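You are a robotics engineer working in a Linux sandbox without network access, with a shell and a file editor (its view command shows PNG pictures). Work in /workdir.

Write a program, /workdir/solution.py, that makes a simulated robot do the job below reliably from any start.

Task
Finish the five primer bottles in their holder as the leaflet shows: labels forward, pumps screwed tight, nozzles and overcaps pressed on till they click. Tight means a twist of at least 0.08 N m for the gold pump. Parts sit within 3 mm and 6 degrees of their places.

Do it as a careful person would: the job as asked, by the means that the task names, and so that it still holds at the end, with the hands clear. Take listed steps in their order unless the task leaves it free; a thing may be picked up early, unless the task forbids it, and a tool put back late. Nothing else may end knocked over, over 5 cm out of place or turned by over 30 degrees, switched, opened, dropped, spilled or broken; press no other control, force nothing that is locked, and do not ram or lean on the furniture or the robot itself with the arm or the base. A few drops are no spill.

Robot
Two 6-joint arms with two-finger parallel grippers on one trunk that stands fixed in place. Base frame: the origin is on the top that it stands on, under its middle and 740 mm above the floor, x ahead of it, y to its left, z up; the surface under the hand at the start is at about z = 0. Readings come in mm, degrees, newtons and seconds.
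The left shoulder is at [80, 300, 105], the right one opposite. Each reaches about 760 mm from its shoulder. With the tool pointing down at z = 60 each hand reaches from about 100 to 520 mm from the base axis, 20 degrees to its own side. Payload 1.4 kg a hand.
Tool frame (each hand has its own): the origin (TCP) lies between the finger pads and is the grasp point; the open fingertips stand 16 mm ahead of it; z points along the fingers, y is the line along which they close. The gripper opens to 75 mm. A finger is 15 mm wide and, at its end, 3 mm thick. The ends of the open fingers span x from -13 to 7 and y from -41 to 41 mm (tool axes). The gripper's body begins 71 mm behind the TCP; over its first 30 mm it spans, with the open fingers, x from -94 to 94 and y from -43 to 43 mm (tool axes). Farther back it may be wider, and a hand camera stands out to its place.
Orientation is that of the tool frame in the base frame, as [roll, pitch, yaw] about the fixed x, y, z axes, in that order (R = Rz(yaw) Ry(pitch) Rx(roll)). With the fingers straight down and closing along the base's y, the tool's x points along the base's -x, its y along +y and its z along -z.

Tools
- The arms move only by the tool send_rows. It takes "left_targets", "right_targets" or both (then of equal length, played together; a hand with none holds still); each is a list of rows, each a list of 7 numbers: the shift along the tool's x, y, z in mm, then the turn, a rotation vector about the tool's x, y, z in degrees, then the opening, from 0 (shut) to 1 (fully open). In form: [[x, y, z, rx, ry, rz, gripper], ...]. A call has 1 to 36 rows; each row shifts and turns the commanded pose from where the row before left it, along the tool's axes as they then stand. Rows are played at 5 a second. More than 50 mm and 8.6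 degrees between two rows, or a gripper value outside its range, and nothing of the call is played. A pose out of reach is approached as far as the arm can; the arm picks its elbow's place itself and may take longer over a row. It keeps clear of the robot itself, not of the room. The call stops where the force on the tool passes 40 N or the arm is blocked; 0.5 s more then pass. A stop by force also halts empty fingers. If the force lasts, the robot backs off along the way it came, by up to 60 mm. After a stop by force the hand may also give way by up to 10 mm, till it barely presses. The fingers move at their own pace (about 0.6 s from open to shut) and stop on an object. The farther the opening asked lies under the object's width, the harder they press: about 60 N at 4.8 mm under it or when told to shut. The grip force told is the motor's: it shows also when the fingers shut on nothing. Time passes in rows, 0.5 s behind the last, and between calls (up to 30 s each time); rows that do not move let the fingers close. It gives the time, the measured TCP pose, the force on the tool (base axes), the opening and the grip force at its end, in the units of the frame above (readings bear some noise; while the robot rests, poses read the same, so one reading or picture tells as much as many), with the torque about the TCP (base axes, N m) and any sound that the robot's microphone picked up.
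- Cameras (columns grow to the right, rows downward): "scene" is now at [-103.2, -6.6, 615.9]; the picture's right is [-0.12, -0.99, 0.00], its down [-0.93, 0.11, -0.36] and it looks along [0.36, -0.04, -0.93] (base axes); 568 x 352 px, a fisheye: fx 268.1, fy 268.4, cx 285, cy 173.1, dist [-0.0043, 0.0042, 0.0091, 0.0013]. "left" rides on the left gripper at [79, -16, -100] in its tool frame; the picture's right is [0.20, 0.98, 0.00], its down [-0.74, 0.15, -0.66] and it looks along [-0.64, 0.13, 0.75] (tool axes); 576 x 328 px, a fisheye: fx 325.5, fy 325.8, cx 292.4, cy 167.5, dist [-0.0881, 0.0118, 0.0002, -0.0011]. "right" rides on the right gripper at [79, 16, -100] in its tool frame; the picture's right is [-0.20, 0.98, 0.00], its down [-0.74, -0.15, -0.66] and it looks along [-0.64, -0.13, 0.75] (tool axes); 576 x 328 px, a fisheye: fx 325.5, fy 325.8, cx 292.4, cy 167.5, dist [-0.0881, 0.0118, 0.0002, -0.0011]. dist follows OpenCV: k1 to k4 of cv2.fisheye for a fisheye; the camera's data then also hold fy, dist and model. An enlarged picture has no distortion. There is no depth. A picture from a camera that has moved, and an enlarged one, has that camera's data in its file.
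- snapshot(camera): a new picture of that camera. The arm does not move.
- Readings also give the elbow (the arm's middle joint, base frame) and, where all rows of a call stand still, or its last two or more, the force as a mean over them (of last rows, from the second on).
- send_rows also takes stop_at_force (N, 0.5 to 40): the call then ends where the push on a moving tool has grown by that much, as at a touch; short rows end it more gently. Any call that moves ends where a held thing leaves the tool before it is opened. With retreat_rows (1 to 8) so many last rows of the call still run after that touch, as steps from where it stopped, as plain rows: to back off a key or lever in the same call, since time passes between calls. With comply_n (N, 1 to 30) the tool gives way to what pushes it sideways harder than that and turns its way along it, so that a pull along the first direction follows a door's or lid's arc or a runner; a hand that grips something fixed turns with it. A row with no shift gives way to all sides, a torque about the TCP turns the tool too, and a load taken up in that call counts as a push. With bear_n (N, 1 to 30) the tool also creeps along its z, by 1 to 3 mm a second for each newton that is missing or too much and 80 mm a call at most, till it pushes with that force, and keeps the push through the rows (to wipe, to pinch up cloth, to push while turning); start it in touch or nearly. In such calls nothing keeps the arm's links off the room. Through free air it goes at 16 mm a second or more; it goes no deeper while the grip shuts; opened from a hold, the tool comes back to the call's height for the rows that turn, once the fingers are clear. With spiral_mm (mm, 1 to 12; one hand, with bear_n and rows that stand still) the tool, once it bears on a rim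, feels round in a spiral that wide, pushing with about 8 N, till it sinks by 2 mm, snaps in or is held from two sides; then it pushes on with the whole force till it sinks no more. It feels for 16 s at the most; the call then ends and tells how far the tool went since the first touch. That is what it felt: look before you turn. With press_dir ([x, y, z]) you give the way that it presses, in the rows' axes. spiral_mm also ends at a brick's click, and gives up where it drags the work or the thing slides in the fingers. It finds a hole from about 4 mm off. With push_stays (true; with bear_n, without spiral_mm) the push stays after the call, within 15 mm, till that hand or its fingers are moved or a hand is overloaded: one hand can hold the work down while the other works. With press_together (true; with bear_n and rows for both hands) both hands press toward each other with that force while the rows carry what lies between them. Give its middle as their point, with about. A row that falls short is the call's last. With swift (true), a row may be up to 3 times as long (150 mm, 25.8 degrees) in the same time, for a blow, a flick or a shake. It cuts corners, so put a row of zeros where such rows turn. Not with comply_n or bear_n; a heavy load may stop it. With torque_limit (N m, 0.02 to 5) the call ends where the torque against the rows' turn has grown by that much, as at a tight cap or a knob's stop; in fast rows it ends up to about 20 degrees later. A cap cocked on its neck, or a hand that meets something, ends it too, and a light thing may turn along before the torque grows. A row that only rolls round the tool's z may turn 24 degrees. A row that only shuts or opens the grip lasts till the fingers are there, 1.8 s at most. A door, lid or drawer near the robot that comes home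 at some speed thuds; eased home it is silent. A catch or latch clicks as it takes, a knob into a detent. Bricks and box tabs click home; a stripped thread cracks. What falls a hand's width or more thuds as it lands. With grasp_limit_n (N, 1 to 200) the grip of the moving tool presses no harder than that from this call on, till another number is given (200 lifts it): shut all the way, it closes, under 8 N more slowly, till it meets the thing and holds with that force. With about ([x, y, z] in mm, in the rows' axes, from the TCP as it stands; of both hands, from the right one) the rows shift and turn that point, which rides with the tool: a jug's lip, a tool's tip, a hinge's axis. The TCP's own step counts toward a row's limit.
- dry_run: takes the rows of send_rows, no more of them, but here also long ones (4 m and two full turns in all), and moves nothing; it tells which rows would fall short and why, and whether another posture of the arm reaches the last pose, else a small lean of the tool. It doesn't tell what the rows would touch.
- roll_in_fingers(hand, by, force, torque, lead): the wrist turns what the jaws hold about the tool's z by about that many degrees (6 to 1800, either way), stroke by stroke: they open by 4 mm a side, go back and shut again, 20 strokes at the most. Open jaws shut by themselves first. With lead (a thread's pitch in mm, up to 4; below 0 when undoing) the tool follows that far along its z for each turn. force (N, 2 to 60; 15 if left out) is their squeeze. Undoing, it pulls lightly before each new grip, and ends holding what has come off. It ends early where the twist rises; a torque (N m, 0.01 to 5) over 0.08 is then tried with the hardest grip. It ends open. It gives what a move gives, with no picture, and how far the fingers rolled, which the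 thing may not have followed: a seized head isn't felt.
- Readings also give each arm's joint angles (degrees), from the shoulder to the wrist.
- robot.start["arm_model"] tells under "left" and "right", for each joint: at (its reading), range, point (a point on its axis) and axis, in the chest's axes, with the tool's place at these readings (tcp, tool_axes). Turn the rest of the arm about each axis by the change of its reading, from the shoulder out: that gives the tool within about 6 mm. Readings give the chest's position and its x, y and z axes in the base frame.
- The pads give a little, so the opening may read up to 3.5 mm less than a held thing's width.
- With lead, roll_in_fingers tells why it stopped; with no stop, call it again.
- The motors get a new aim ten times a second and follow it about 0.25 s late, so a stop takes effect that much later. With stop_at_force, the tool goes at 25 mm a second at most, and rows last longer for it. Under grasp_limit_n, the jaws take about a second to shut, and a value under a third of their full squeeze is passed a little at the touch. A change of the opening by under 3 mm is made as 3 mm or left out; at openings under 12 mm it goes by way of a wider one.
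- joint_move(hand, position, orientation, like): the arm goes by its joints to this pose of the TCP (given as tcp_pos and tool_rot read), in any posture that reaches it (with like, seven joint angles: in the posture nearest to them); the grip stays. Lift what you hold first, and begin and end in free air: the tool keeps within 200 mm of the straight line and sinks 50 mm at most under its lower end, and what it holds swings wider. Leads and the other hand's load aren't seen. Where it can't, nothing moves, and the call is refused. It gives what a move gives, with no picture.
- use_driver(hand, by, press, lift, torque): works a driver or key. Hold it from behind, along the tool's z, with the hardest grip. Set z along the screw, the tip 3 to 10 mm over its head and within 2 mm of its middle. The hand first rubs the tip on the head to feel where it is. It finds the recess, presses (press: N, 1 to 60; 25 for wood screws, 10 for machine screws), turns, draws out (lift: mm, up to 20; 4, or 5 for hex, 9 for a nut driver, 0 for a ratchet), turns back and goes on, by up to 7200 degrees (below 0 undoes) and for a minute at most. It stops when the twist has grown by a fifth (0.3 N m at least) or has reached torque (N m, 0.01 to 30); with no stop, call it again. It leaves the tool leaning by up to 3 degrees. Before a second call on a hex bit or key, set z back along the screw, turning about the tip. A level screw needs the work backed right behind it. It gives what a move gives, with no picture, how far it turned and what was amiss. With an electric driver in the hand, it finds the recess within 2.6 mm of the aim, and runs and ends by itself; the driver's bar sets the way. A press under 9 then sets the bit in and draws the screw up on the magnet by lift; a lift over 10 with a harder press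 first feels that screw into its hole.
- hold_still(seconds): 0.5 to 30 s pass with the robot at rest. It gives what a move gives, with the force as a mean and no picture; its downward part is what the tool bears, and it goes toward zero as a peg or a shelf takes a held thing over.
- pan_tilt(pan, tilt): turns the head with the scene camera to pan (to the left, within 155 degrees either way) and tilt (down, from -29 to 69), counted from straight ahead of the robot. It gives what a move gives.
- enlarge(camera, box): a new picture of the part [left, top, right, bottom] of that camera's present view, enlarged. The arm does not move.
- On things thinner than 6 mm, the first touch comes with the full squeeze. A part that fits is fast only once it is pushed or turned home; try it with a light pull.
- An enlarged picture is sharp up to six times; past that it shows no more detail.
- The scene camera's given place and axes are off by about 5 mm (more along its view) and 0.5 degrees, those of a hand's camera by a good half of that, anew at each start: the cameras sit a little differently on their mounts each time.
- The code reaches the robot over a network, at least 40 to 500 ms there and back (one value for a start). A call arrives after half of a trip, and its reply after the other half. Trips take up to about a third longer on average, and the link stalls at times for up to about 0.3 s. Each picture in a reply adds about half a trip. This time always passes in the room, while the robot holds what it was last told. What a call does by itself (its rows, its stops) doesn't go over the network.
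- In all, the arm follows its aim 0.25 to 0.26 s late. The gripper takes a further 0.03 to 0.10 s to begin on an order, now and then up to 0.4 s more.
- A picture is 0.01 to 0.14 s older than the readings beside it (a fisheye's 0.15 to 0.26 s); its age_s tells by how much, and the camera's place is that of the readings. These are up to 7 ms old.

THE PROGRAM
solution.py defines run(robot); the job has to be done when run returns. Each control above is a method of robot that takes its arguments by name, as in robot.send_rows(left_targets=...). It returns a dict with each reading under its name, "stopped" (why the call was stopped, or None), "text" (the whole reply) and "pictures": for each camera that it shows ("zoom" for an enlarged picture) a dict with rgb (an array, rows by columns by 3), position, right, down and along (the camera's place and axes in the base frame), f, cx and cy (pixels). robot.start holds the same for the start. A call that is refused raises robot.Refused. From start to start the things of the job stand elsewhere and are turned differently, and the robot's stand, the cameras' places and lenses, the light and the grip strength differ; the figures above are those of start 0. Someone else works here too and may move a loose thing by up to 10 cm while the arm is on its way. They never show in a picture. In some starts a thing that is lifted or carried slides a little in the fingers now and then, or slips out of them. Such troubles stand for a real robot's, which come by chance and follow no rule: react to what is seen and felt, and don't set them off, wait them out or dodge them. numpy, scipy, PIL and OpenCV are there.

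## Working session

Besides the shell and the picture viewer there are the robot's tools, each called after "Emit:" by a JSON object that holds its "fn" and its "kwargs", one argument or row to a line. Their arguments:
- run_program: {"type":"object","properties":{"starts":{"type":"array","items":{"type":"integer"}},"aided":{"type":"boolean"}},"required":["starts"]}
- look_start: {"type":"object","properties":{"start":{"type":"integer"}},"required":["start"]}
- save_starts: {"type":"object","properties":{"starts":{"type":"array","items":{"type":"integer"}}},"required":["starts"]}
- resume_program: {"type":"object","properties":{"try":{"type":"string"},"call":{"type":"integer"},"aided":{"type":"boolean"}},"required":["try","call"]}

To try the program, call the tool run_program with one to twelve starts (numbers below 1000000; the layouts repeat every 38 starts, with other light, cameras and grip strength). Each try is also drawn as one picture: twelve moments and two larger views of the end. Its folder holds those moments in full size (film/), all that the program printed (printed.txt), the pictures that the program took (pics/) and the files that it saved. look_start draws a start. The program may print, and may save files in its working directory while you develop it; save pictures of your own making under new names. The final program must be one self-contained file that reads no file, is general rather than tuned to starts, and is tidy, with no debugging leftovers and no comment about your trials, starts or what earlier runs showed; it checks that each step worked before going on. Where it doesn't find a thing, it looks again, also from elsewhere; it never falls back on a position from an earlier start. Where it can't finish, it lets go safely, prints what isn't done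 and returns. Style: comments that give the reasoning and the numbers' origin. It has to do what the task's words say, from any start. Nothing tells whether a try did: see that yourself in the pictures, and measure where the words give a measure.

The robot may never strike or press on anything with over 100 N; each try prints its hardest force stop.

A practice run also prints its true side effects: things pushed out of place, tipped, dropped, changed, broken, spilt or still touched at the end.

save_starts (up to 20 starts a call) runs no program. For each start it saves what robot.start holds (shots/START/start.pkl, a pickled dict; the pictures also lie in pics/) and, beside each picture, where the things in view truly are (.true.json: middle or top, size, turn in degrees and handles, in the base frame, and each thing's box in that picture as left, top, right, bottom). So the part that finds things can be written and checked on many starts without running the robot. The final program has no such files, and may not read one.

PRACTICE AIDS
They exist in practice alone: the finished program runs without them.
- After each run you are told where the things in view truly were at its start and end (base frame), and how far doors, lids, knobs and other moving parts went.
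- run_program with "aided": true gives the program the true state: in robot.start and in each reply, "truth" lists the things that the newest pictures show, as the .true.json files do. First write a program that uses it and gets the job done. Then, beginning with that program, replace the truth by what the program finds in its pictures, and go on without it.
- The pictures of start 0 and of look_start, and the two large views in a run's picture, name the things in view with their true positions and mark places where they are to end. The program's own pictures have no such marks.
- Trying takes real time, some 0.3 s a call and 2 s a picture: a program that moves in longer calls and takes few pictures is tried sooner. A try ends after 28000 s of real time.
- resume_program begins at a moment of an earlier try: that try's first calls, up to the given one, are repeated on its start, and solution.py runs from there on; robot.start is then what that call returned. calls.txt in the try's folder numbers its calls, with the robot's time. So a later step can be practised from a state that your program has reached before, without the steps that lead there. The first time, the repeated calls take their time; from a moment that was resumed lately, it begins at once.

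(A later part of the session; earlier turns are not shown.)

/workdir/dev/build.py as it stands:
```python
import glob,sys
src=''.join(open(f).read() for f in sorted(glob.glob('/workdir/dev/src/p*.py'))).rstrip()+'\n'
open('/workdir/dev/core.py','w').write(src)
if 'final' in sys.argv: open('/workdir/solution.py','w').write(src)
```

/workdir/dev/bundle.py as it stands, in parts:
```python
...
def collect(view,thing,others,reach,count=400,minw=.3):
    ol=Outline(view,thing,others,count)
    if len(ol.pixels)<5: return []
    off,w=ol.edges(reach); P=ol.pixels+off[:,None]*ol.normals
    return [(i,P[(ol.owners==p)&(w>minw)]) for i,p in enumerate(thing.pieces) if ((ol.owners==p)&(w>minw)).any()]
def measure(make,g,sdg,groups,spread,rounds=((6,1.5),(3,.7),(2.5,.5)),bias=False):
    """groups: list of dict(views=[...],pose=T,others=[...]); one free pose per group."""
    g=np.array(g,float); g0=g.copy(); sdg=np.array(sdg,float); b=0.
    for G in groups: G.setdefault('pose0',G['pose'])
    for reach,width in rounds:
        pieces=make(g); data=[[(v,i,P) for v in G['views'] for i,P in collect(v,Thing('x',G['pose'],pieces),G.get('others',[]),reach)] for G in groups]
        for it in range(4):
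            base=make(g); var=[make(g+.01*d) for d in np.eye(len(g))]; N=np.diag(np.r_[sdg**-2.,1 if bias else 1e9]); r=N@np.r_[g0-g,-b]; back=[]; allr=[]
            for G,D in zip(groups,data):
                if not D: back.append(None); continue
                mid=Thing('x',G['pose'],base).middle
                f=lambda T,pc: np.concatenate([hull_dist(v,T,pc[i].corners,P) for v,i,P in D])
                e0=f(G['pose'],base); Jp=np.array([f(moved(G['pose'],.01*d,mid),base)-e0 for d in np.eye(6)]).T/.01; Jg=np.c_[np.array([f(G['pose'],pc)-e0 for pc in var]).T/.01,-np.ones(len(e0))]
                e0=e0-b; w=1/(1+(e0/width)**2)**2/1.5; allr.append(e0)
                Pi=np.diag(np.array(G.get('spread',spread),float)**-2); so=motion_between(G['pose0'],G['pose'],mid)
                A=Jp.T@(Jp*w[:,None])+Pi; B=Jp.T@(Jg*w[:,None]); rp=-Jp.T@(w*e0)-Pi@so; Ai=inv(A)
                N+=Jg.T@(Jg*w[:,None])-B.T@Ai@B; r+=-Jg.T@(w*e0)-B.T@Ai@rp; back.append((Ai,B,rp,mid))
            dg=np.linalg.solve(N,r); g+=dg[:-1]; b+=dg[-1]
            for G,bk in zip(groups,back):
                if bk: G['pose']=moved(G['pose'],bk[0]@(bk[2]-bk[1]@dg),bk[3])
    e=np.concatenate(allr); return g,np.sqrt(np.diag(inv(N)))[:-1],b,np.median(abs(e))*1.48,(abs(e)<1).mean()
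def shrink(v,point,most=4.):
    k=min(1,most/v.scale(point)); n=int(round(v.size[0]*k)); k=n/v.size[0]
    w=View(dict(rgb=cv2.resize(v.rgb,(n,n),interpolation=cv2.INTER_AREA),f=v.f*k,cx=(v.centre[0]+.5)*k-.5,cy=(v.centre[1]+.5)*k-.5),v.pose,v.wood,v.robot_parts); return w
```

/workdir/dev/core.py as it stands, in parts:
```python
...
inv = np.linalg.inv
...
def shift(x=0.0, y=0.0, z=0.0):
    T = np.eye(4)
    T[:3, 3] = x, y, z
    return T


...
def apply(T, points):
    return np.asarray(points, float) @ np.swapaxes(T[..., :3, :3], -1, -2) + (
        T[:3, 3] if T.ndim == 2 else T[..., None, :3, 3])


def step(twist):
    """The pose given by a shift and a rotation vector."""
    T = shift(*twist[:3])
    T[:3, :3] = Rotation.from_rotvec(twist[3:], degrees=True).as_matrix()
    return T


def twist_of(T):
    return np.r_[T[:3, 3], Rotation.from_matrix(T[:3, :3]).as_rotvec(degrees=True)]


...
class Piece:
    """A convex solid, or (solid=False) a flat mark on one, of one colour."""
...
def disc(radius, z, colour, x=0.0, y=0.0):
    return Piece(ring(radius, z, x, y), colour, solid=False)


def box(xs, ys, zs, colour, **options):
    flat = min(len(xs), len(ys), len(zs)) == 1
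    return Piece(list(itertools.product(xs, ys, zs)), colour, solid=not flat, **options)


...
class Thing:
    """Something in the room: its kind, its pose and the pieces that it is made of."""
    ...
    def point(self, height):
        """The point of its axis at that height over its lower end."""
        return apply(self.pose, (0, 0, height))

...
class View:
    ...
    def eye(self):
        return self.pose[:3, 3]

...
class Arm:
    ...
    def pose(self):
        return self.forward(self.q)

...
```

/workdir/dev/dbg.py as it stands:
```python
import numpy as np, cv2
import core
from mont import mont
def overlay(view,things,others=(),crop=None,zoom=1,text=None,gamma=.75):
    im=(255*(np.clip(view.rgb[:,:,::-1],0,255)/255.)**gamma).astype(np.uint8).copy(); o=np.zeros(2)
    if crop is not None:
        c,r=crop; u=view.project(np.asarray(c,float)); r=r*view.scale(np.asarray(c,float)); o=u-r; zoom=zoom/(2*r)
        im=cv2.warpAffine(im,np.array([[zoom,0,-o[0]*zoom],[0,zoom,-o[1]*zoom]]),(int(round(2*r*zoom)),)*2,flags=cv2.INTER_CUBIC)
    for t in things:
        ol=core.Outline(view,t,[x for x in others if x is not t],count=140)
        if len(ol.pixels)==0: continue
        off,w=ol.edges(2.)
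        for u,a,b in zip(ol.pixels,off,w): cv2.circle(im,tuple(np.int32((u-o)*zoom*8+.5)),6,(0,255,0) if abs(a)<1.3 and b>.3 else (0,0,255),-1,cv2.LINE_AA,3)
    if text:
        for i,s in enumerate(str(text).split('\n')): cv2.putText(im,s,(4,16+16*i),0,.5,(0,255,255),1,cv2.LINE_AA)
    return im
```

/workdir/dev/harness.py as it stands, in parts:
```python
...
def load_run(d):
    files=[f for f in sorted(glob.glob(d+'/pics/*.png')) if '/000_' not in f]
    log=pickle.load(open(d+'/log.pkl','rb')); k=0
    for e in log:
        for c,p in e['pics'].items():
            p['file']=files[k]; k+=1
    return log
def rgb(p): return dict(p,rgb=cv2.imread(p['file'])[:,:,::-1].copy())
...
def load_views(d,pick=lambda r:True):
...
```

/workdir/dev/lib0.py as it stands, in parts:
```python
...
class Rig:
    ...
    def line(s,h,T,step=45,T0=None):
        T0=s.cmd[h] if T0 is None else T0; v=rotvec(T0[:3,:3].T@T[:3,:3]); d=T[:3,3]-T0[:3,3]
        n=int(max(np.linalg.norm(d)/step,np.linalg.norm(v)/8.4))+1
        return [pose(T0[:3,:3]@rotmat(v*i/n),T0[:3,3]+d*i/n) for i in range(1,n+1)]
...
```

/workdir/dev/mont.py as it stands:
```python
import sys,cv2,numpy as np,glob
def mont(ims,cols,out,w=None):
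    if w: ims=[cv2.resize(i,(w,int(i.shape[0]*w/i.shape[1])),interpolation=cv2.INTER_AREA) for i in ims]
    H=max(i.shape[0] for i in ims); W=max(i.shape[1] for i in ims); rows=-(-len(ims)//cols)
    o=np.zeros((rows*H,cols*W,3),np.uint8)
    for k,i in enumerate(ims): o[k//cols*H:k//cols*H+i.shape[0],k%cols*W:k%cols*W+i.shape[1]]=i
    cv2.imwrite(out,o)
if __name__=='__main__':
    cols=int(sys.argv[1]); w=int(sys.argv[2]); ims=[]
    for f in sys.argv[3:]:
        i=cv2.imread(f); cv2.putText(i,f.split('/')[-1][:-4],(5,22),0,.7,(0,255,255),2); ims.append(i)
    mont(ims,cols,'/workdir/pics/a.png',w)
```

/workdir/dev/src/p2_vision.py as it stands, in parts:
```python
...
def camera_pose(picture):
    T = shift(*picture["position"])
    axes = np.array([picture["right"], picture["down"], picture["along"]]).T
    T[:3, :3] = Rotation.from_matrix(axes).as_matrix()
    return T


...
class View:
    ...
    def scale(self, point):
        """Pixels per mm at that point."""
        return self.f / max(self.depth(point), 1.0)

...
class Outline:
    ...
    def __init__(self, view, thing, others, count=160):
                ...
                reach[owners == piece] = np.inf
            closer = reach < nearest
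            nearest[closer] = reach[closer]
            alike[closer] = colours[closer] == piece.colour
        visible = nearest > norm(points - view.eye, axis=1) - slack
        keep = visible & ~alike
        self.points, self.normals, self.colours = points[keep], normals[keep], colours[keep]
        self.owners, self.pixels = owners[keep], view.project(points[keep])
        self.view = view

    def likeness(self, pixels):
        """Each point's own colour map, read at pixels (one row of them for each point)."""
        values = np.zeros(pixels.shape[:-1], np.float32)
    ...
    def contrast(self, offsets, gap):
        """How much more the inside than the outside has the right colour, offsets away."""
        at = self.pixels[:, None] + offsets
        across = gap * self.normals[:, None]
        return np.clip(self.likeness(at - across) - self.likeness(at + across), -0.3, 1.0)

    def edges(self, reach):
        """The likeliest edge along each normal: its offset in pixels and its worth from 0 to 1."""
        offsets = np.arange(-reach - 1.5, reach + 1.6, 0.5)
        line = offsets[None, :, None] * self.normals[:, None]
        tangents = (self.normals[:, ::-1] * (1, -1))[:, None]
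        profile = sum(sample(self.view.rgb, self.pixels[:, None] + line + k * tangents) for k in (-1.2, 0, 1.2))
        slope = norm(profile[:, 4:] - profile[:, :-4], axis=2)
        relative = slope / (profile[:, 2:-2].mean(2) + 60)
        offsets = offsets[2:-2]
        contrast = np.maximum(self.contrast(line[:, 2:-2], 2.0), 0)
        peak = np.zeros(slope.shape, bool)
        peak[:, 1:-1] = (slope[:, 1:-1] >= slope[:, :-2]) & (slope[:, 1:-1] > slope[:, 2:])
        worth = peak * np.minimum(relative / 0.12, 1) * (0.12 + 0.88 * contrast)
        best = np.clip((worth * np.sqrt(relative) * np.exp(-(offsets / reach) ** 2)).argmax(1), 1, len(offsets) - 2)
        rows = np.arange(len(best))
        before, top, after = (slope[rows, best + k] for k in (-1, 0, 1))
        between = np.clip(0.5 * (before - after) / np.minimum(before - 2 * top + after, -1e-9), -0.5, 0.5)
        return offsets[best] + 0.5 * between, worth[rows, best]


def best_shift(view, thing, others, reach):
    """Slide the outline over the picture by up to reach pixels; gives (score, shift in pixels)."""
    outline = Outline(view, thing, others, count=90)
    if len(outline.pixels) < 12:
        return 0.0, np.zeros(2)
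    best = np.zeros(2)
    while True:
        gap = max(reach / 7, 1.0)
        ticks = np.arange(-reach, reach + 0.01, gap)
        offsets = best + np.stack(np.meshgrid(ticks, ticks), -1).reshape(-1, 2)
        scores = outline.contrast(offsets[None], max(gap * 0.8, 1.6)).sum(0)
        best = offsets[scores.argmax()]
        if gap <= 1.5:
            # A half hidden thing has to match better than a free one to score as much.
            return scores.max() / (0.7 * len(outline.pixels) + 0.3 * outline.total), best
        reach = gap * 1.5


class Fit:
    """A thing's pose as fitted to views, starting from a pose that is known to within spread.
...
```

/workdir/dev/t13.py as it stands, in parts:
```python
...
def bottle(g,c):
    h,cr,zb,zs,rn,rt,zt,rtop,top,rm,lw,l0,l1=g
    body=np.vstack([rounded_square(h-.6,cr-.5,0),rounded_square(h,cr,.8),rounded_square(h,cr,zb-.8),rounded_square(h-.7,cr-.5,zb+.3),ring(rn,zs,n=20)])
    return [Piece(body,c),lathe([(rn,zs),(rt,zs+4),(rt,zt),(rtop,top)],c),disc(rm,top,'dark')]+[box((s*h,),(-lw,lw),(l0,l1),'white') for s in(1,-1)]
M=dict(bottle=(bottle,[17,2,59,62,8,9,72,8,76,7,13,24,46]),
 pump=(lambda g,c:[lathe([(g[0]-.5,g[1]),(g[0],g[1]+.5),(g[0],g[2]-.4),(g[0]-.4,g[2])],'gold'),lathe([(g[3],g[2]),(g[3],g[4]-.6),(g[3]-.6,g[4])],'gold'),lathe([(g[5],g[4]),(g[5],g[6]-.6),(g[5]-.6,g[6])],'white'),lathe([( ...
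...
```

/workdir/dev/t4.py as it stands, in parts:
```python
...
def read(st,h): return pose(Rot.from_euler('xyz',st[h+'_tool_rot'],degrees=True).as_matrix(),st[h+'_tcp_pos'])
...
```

View /workdir/pics/a.png

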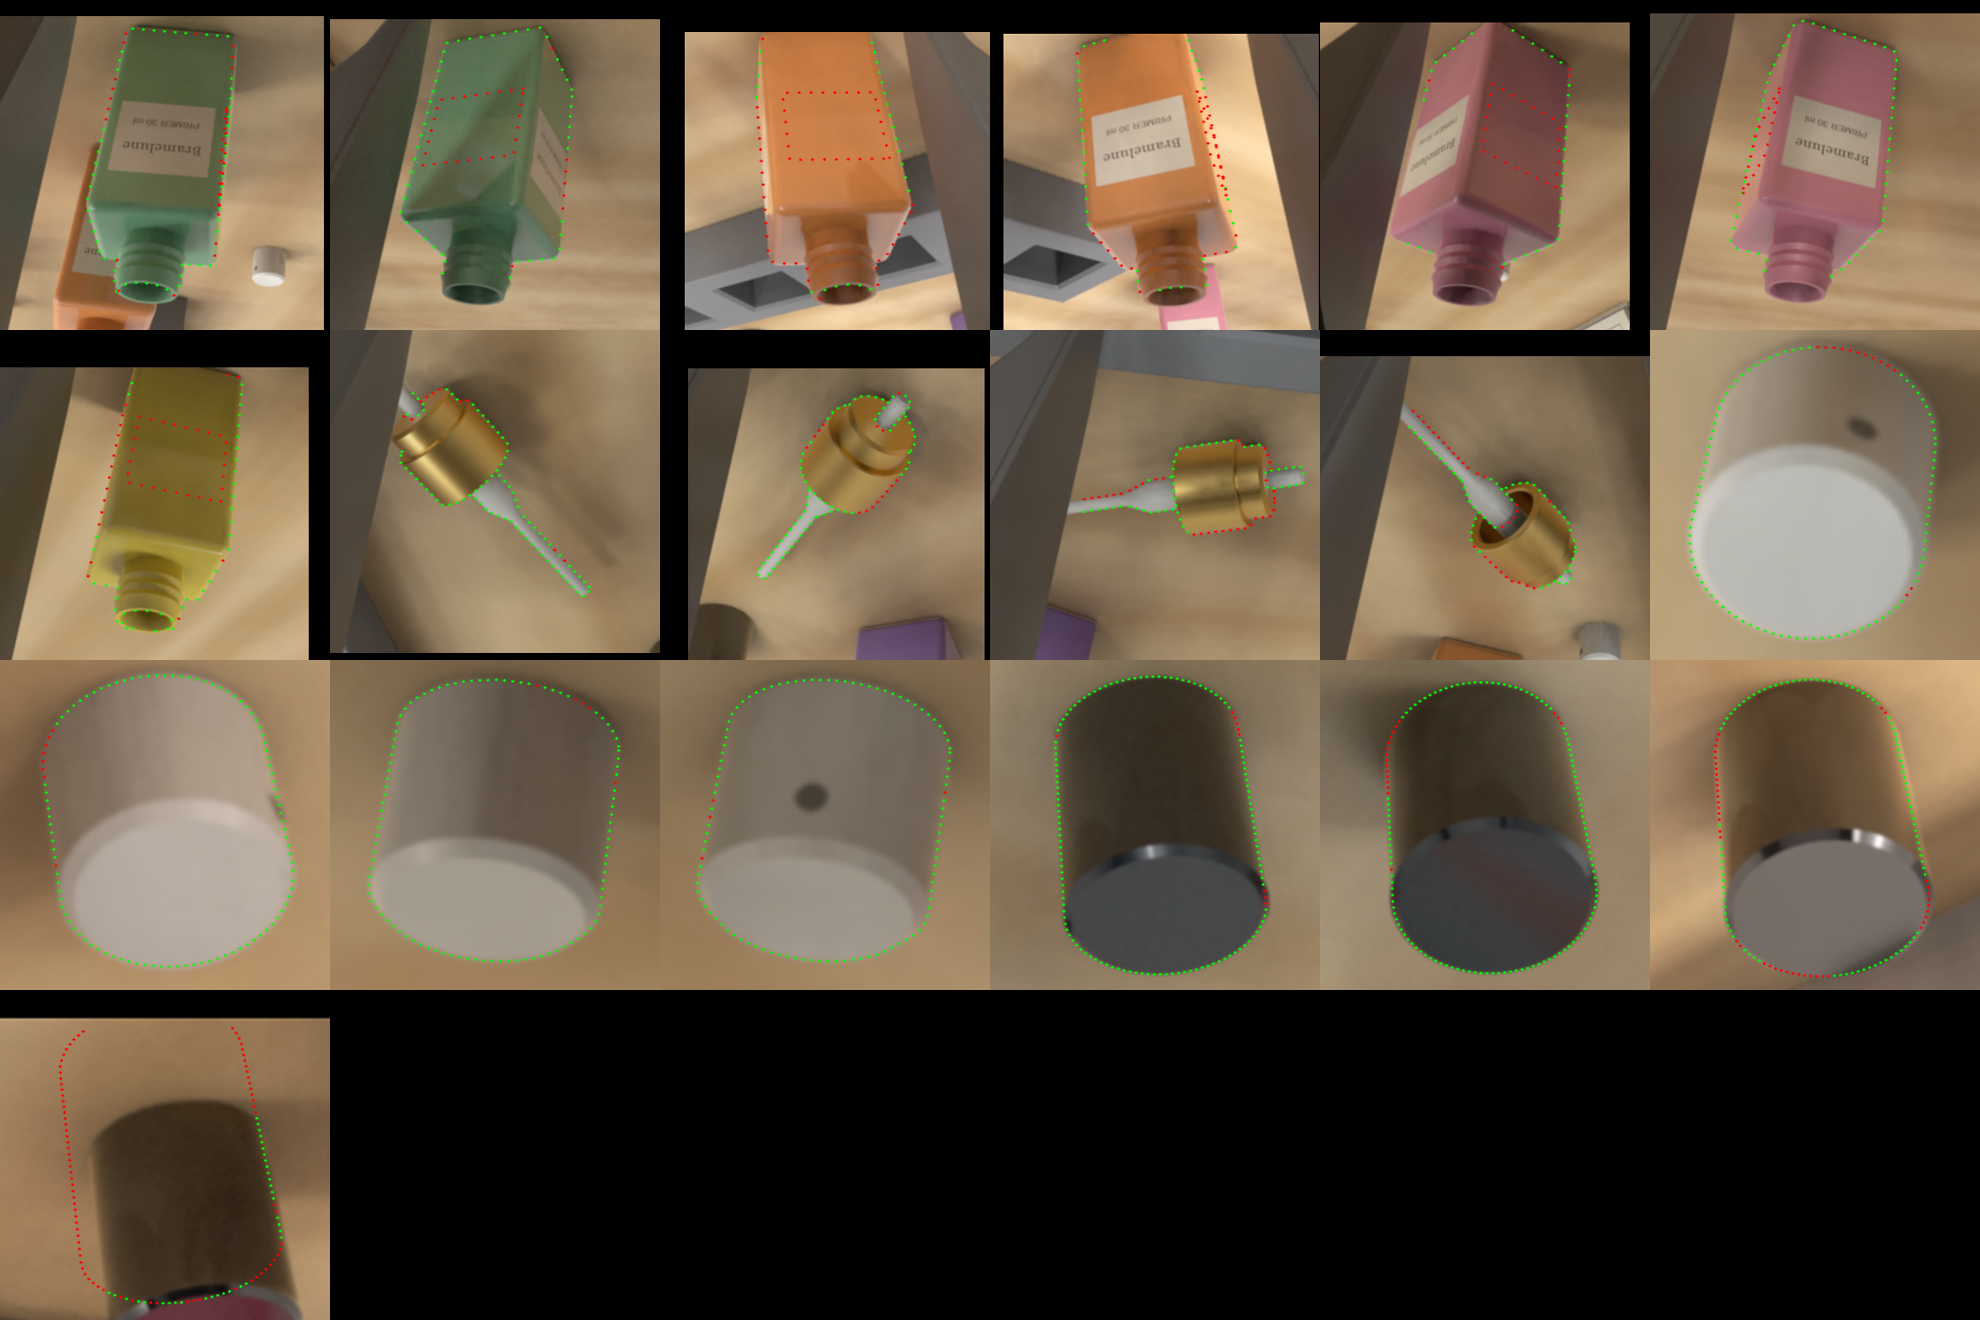

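```bash
cd /workdir/dev; python3 - <<'E'
p='src/p2_vision.py'
s=open(p).read()
s=s.replace('''        contrast = np.maximum(self.contrast(line[:, 2:-2], 2.0), 0)
''','''        contrast = np.maximum(self.contrast(line[:, 2:-2], self.gap), 0)
''')
s=s.replace('''        self.view = view

    def likeness(self, pixels):''','''        self.view = view
        self.gap = max(2.0, 0.9 * view.scale(thing.middle))  # glossy rims mirror the bench; judge past them

    def likeness(self, pixels):''')
s=s.replace("max(gap * 0.8, 1.6)","max(gap * 0.8, outline.gap * 0.8)")
open(p,'w').write(s)
E
python3 build.py; sed -i "s/box((s\*h,),(-lw,lw),(l0,l1),'white')/box((-lw,lw),(s*h,),(l0,l1),'white')/; s/\[17,2,59,62,8,9,72,8,76,7,13,24,46\]/[17,3,60,62,8,8.7,72.3,7.7,75.7,6.6,13,27,48]/" t13.py; python3 t13.py bottle | grep -v sd; cat > t14.py <<'E'
from bundle import *
from harness import *
from dbg import *
np.set_printoptions(precision=2,suppress=True,linewidth=220)
ims=[]
def make(g): return [box((-g[0],g[0]),(-g[1],g[1]),(0,g[2]),'white')]+[disc(g[3],g[2],'dark',x=g[4]*k) for k in range(-2,3)]
for st in (0,1,3,7):
    V,X=load_views(f'../runs/012_start{st}',lambda r:r['tag']=='rack' or (r['tag']=='cal' and r['name']=='scene')); H=X['holder']
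    for v in V:
        if v.name=='scene': v.pose=camera_pose(rgb(load_run(f'../runs/012_start{st}')[v.n-1]['pics']['zoom']))@step(X['values'][60:66])
    g=[130,18,58,5,50]; th=Thing('x',H@shift(50,-239.5),make(g)); f=Fit(V,th,[],[5,5,.01,.01,.01,2],reach=12)
    G=[dict(views=V,pose=f.pose)]
    r=measure(make,g,[10,5,10,3,10],G,[10,10,.01,.01,.01,2],rounds=((14,6),(10,4),(6,2),(3,1))); print(st,r[0],r[3:],twist_of(inv(H)@G[0]['pose'])[[0,1,5]],twist_of(H)[[0,1,5]])
    ims+=[overlay(v,[Thing('x',G[0]['pose'],make(r[0]))],[]) for v in (V[1],V[-3])]
V,X=load_views(f'../runs/012_start1',lambda r:r['tag']=='finger' and r['width']<60 and r['width']>10)
mont(ims[:4]+[(255*(v.rgb[:,:,::-1]/255)**.55).astype('uint8') for v in V],4,'../pics/a.png',480)
E
python3 t14.py
```

```text
bottle green 2 [16.61  1.93 59.97 62.    8.    8.65 72.12  7.66 75.35  6.63 12.73 27.28 49.85] 
bottle orange 4 [17.05  3.66 59.24 61.9   8.12  8.66 71.83  7.82 74.67  6.77 13.17 27.33 49.36] 
bottle pink 8 [17.22  3.9  59.74 62.    8.    8.72 72.08  7.55 75.32  6.61 13.12 27.78 50.01] 
bottle yellow 4 [16.68  1.48 59.92 62.    8.    8.75 72.22  7.86 74.77  6.87 13.17 28.24 50.84] 
0 [130.94  20.59  57.13  12.11  48.22] (np.float64(1.2862713539782242), np.float64(0.545653761869978)) [  50.34 -242.2    -0.21] [300.37  -2.74  -0.18]
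1 [120.47  19.94  57.86   5.74  48.03] (np.float64(0.4709479234019784), np.float64(0.8532838983050848)) [  60.22 -240.4    -0.03] [301.06  45.3   -0.36]
3 [130.03  19.7   59.73   9.91  47.63] (np.float64(0.5326800369909819), np.float64(0.817717206132879)) [  49.35 -239.9    -0.02] [299.24  99.69  -0.01]
7 [120.16  19.99  58.37   5.74  48.06] (np.float64(0.519166820068281), np.float64(0.8108497359577532)) [  60.14 -240.2     0.02] [251.34   0.23  -0.23]
```

View /workdir/pics/a.png

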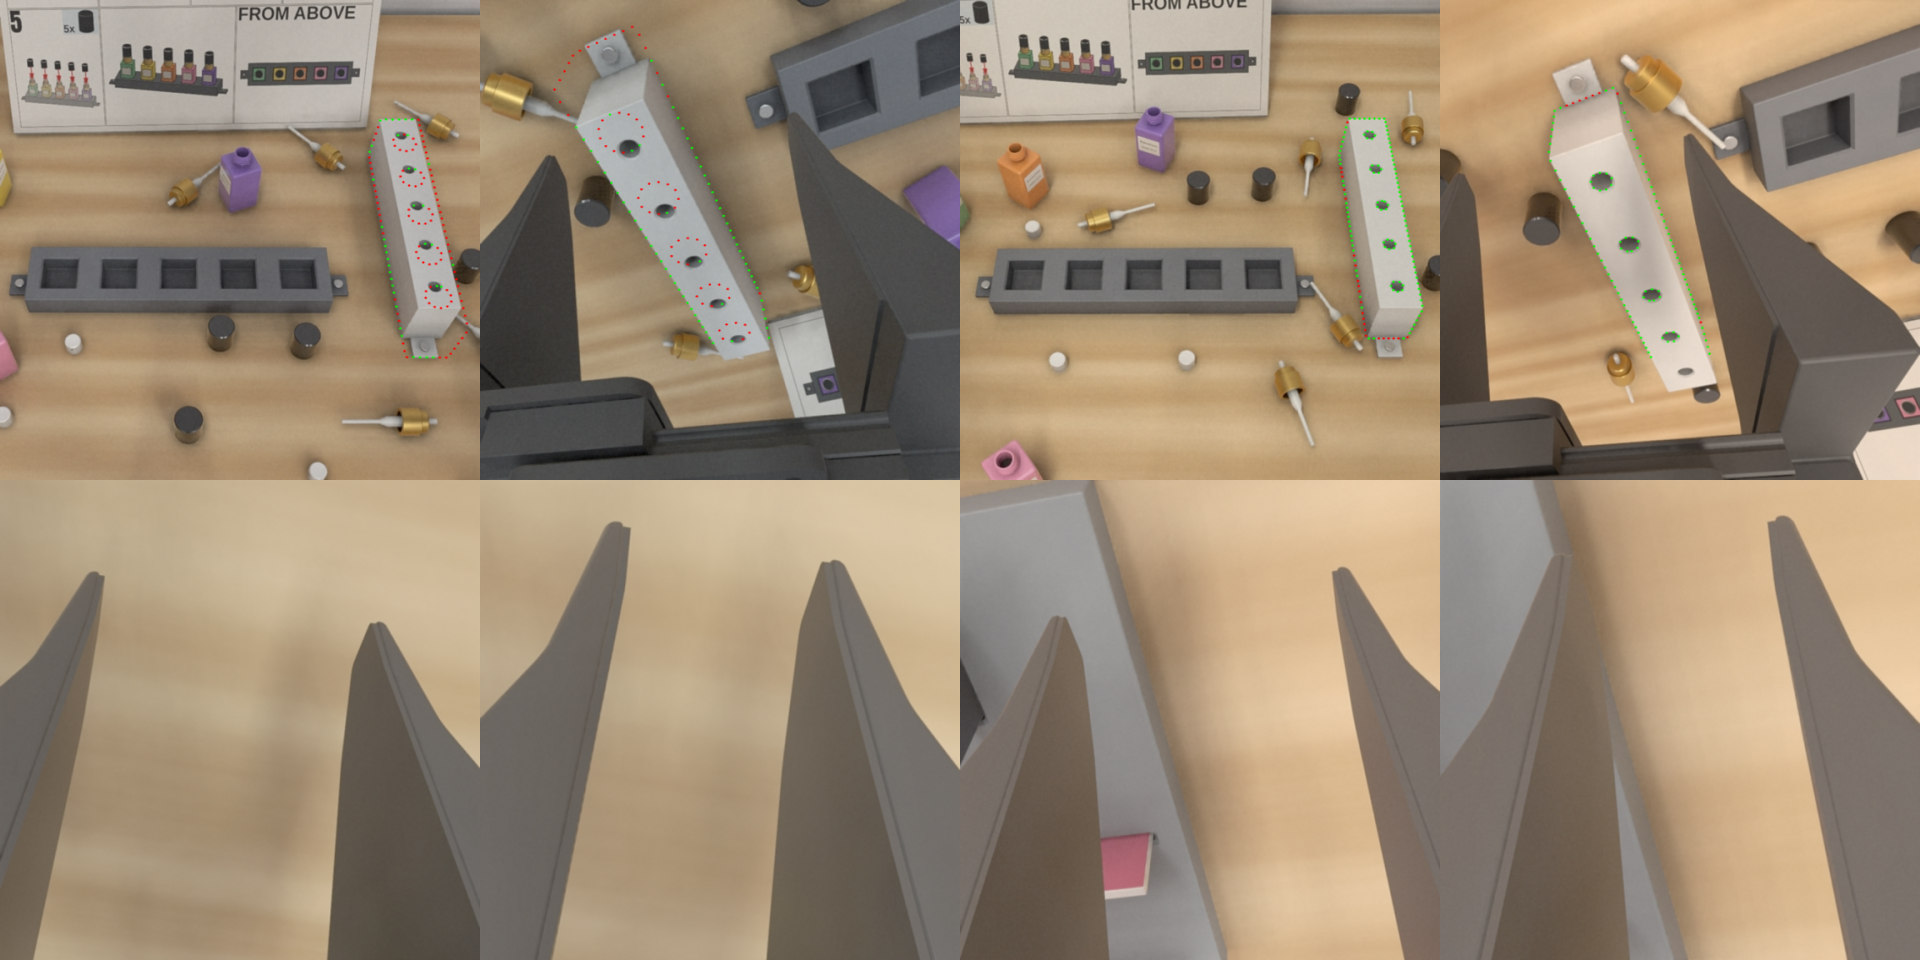

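```bash
cd /workdir/dev; python3 - <<'E'
p='bundle.py'
s=open(p).read()
s=s.replace("pieces=make(g); data=[[(v,i,P) for v in G['views'] for i,P in collect(v,Thing('x',G['pose'],pieces)","data=[[(v,i,P) for v in G['views'] for i,P in collect(v,Thing('x',G['pose'],make(g,*G.get('args',())))")
s=s.replace("base=make(g); var=[make(g+.01*d) for d in np.eye(len(g))]; N=","N=")
s=s.replace("                mid=Thing('x'","                base=make(g,*G.get('args',())); var=[make(g+.01*d,*G.get('args',())) for d in np.eye(len(g))]\n                mid=Thing('x'")
open(p,'w').write(s)
E
cat > t15.py <<'E'
from bundle import *
from harness import *
from dbg import *
np.set_printoptions(precision=2,suppress=True,linewidth=220)
def make(g,w):
    xb0,t0,z1,t1,t2,xb2,e,xf2,ch=g; xf=6.5; back=lambda z:xb0+(xb2-xb0)*(16-z)/54; front=lambda z:xf+(xf2-xf)*(16-z)/54; out=[]
    for s in(1,-1):
        row=lambda z,t:[(front(z),s*(w/2+e),z),(back(z),s*(w/2+e),z),(front(z),s*(w/2+t),z),(back(z),s*(w/2+e+1),z)]
        out+=[Piece(row(16,t0-ch)+row(16-ch,t0)+row(z1,t1),'dark'),Piece(row(z1,t1)+row(-38,t2),'dark'),Piece(row(-37,t2)+row(-80,t2+20),'dark',traced=False)]
    return out
g=[-6,2.6,-5,5.5,19,-55,0,6.5,.4]; G=[]
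for st in (0,1,3,7):
    V,X=load_views(f'../runs/012_start{st}',lambda r:r['tag']=='finger' and r['width']>10)
    for v in V:
        v.robot_parts=[]; v.pose=X['mounts'][v.name][1]; v=shrink(v,np.array([0,0,10.]),4.5) if not setattr(v,'w',v.width) else None
        G.append(dict(views=[v],pose=np.eye(4),st=st))
    for x,v in zip(G[-len(V):],V): x.update(args=(v.width,),name=v.name)
for x in G:
    th=Thing('x',np.eye(4),make(g,*x['args'])); v=x['views'][0]; sc,px=best_shift(v,th,[],7*v.scale(th.point(10)))
    s=shift(*v.pose[:3,:2]@px/v.scale(th.point(10))); f=Fit([v],th,[],[2,2,2,.3,.3,.3],reach=8,start=s,pivot=v.eye); x['pose']=f.pose; x['pose0']=np.eye(4)
r=measure(make,g,[3,1,6,2,5,8,.5,1,.5],G,[2,2,2,.3,.3,.3],rounds=((9,4),(6,2),(4,1),(2.5,.6))); print(r)
for x in G:
    v=x['views'][0]; th=Thing('x',x['pose'],make(r[0],*x['args'])); f=Fit([v],th,[],[2,2,2,.3,.3,.3],reach=3)
    print(x['st'],x['name'],x['args'],apply(x['pose'],(0,0,10))-(0,0,10),twist_of(x['pose'])[3:],'%.2f'%f.score,np.sqrt(np.diag(f.covariance)))
mont([overlay(x['views'][0],[Thing('x',x['pose'],make(r[0],*x['args']))],[],gamma=.5) for x in G[6:12]],6,'../pics/a.png',330)
E
python3 t15.py
```

```text
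(array([ -7.13,   2.97, -10.08,   7.15,  16.84, -45.25,   0.24,   7.07,   1.2 ]), array([0.17, 0.08, 0.22, 0.09, 0.23, 0.22, 0.06, 0.26, 0.19]), np.float64(2.7498052103629425e-09), np.float64(0.5085641289985138), np.float64(0.7964244521337946))
0 left (75.0,) [-1.12  0.05  1.28] [-0.1  -0.02  0.26] 0.83 [0.14 0.09 0.24 0.17 0.22 0.21]
0 left (49.9,) [-1.04  0.04  1.08] [-0.13 -0.09 -0.01] 0.85 [0.17 0.1  0.32 0.16 0.24 0.21]
0 left (25.1,) [-1.1  -0.05  1.04] [ 0.02 -0.06 -0.04] 0.81 [0.35 0.15 0.69 0.18 0.25 0.21]
0 right (75.0,) [-0.24  0.06  0.96] [ 0.15 -0.   -0.22] 0.80 [0.14 0.09 0.24 0.18 0.23 0.22]
0 right (49.9,) [-0.24  0.15  0.75] [ 0.15 -0.11  0.04] 0.80 [0.18 0.1  0.34 0.17 0.24 0.22]
0 right (25.1,) [-0.19  0.3   0.53] [-0.06 -0.02  0.14] 0.76 [0.34 0.16 0.69 0.18 0.25 0.21]
1 left (74.9,) [-0.46 -0.25  0.3 ] [0.09 0.2  0.09] 0.79 [0.14 0.09 0.24 0.18 0.21 0.22]
1 left (50.0,) [-0.73 -0.23  0.63] [ 0.02 -0.02 -0.15] 0.81 [0.17 0.11 0.31 0.17 0.24 0.21]
1 left (24.8,) [ 0.03 -0.5  -0.76] [ 0.1  -0.01 -0.2 ] 0.75 [0.34 0.17 0.68 0.18 0.24 0.22]
1 right (74.9,) [0.07 0.39 0.1 ] [ 0.21  0.02 -0.2 ] 0.70 [0.16 0.1  0.26 0.19 0.24 0.22]
1 right (50.0,) [-0.14  0.33  0.53] [ 0.17 -0.    0.03] 0.77 [0.19 0.11 0.34 0.17 0.25 0.21]
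1 right (24.8,) [ 0.81  0.67 -1.01] [0.06 0.02 0.16] 0.72 [0.4  0.2  0.79 0.19 0.25 0.23]
3 left (75.0,) [-1.   -0.55  0.93] [-0.06  0.14  0.24] 0.77 [0.14 0.09 0.24 0.19 0.21 0.22]
3 left (50.0,) [-1.13 -0.55  0.94] [-0.04 -0.02  0.01] 0.79 [0.17 0.1  0.31 0.17 0.24 0.21]
3 left (25.0,) [-0.9  -0.68  0.44] [ 0.08 -0.03 -0.1 ] 0.77 [0.32 0.16 0.67 0.18 0.24 0.21]
3 right (75.0,) [-0.08  0.36 -1.22] [ 0.15  0.07 -0.14] 0.74 [0.16 0.1  0.23 0.19 0.22 0.22]
3 right (50.0,) [-0.35  0.35 -0.89] [ 0.07 -0.09  0.1 ] 0.76 [0.2  0.12 0.4  0.17 0.24 0.23]
3 right (25.0,) [-0.09  0.6  -1.44] [-0.16 -0.01  0.19] 0.57 [0.42 0.22 0.84 0.21 0.28 0.24]
7 left (75.1,) [ 0.29  0.18 -1.41] [0.03 0.05 0.05] 0.81 [0.14 0.09 0.23 0.18 0.22 0.22]
7 left (50.0,) [ 0.2   0.17 -1.36] [-0.03 -0.09 -0.19] 0.82 [0.17 0.1  0.34 0.16 0.24 0.22]
7 left (25.0,) [ 0.45  0.03 -1.71] [-0.02 -0.02 -0.22] 0.77 [0.33 0.16 0.67 0.19 0.25 0.22]
7 right (75.1,) [-0.55 -0.24  0.51] [ 0.06 -0.06 -0.12] 0.77 [0.14 0.09 0.24 0.18 0.23 0.22]
7 right (50.0,) [-0.48 -0.2   0.39] [ 0.08 -0.05  0.12] 0.81 [0.18 0.1  0.32 0.16 0.24 0.21]
7 right (25.0,) [-0.08  0.01 -0.38] [-0.01 -0.01  0.17] 0.80 [0.33 0.16 0.65 0.18 0.25 0.22]
```

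View /workdir/pics/a.png

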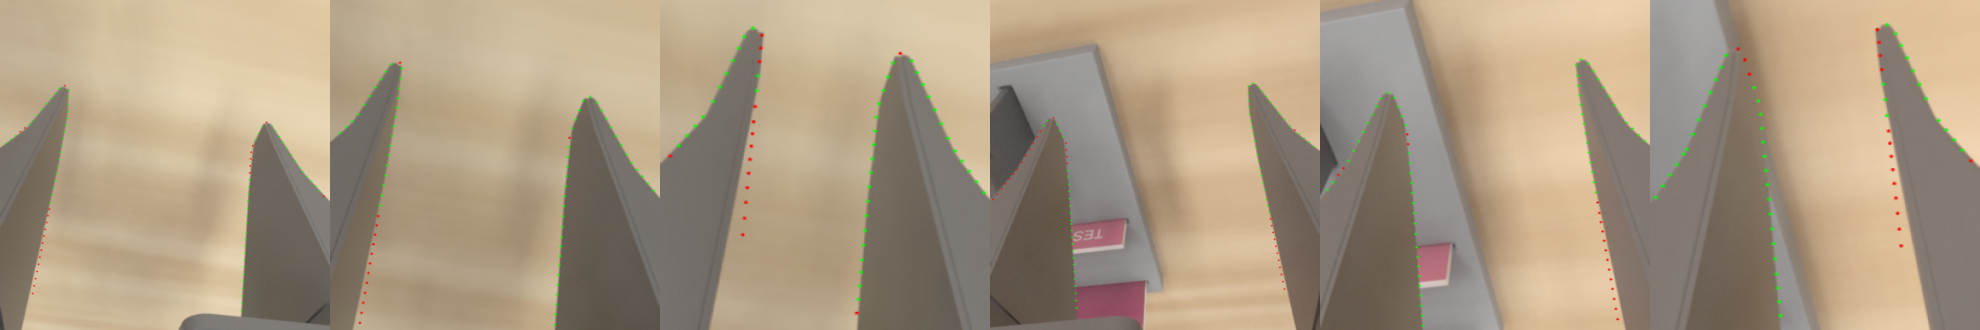

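```bash
cd /workdir/dev; python3 - <<'E'
s=open('t15.py').read()
a=s.index('def make'); b=s.index('for st in')
s=s[:a]+'''def make(g,w):
    xb0,t0,z1,t1,t2,xb2,e0,xf2,ch,xb1,e1,e2,zb=g; xf=6.5; front=lambda z:xf+(xf2-xf)*(16-z)/54; out=[]
    for s in(1,-1):
        row=lambda z,t,b,e:[(front(z),s*(w/2+e),z),(b,s*(w/2+e),z),(front(z),s*(w/2+t),z),(b,s*(w/2+e+1),z)]
        out+=[Piece(row(16,t0-ch,xb0+1,e0)+row(16-ch,t0,xb0+1,e0)+[(xb0,s*(w/2+e0),16-zb)]+row(z1,t1,xb1,e1),'dark'),Piece(row(z1,t1,xb1,e1)+row(-38,t2,xb2,e2),'dark'),Piece(row(-37,t2,xb2,e2)+row(-80,t2+20,-90,e2),'dark',traced=False)]
    return out
g=[-7,3,-10,7.1,17,-55,0,6.5,1,-28,.3,1,.5]; G=[]
'''+s[b:]
s=s.replace('[3,1,6,2,5,8,.5,1,.5]','[3,1,6,2,5,8,.3,.5,.5,6,1,2,1]').replace("for x in G:\n    v=x['views'][0]; th=Thing('x',x['pose']","for x in G[:12]:\n    v=x['views'][0]; th=Thing('x',x['pose']").replace(",np.sqrt(np.diag(f.covariance)))",")")
s+="print(np.mean([apply(x['pose'],(0,0,10))-(0,0,10) for x in G],0))\n"
open('t15.py','w').write(s)
E
python3 t15.py
```

```text
(array([ -7.62,   3.02, -10.82,   7.56,  18.42, -53.64,   0.04,   6.68,   0.8 , -28.41,   0.73,   2.58,   0.87]), array([0.64, 0.07, 0.22, 0.09, 0.24, 0.46, 0.06, 0.23, 0.17, 0.21, 0.06, 0.1 , 0.9 ]), np.float64(1.289192245503048e-09), np.float64(0.23207288667751266), np.float64(0.9150236045542904))
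0 left (75.0,) [-1.13  0.04  0.66] [ 0.03 -0.04  0.21] 0.93
0 left (49.9,) [-0.98  0.02  0.36] [ 0.01 -0.01  0.2 ] 0.95
0 left (25.1,) [-1.43  0.08  1.07] [0.04 0.03 0.2 ] 0.96
0 right (75.0,) [-0.24  0.12  0.29] [ 0.08 -0.02 -0.  ] 0.91
0 right (49.9,) [-0.12  0.22 -0.01] [ 0.06 -0.03  0.01] 0.94
0 right (25.1,) [-0.6   0.09  0.83] [ 0.03 -0.01 -0.04] 0.96
1 left (74.9,) [-0.5  -0.31 -0.42] [ 0.24  0.07 -0.1 ] 0.94
1 left (50.0,) [-0.65 -0.29 -0.17] [ 0.2   0.07 -0.11] 0.96
1 left (24.8,) [-0.01 -0.47 -1.31] [ 0.15  0.01 -0.06] 0.94
1 right (74.9,) [ 0.12  0.4  -0.38] [ 0.06  0.14 -0.03] 0.84
1 right (50.0,) [-0.07  0.4  -0.16] [0.12 0.15 0.04] 0.95
1 right (24.8,) [ 0.42  0.52 -0.84] [ 0.06  0.07 -0.05] 0.93
[-0.41  0.01 -0.46]
```

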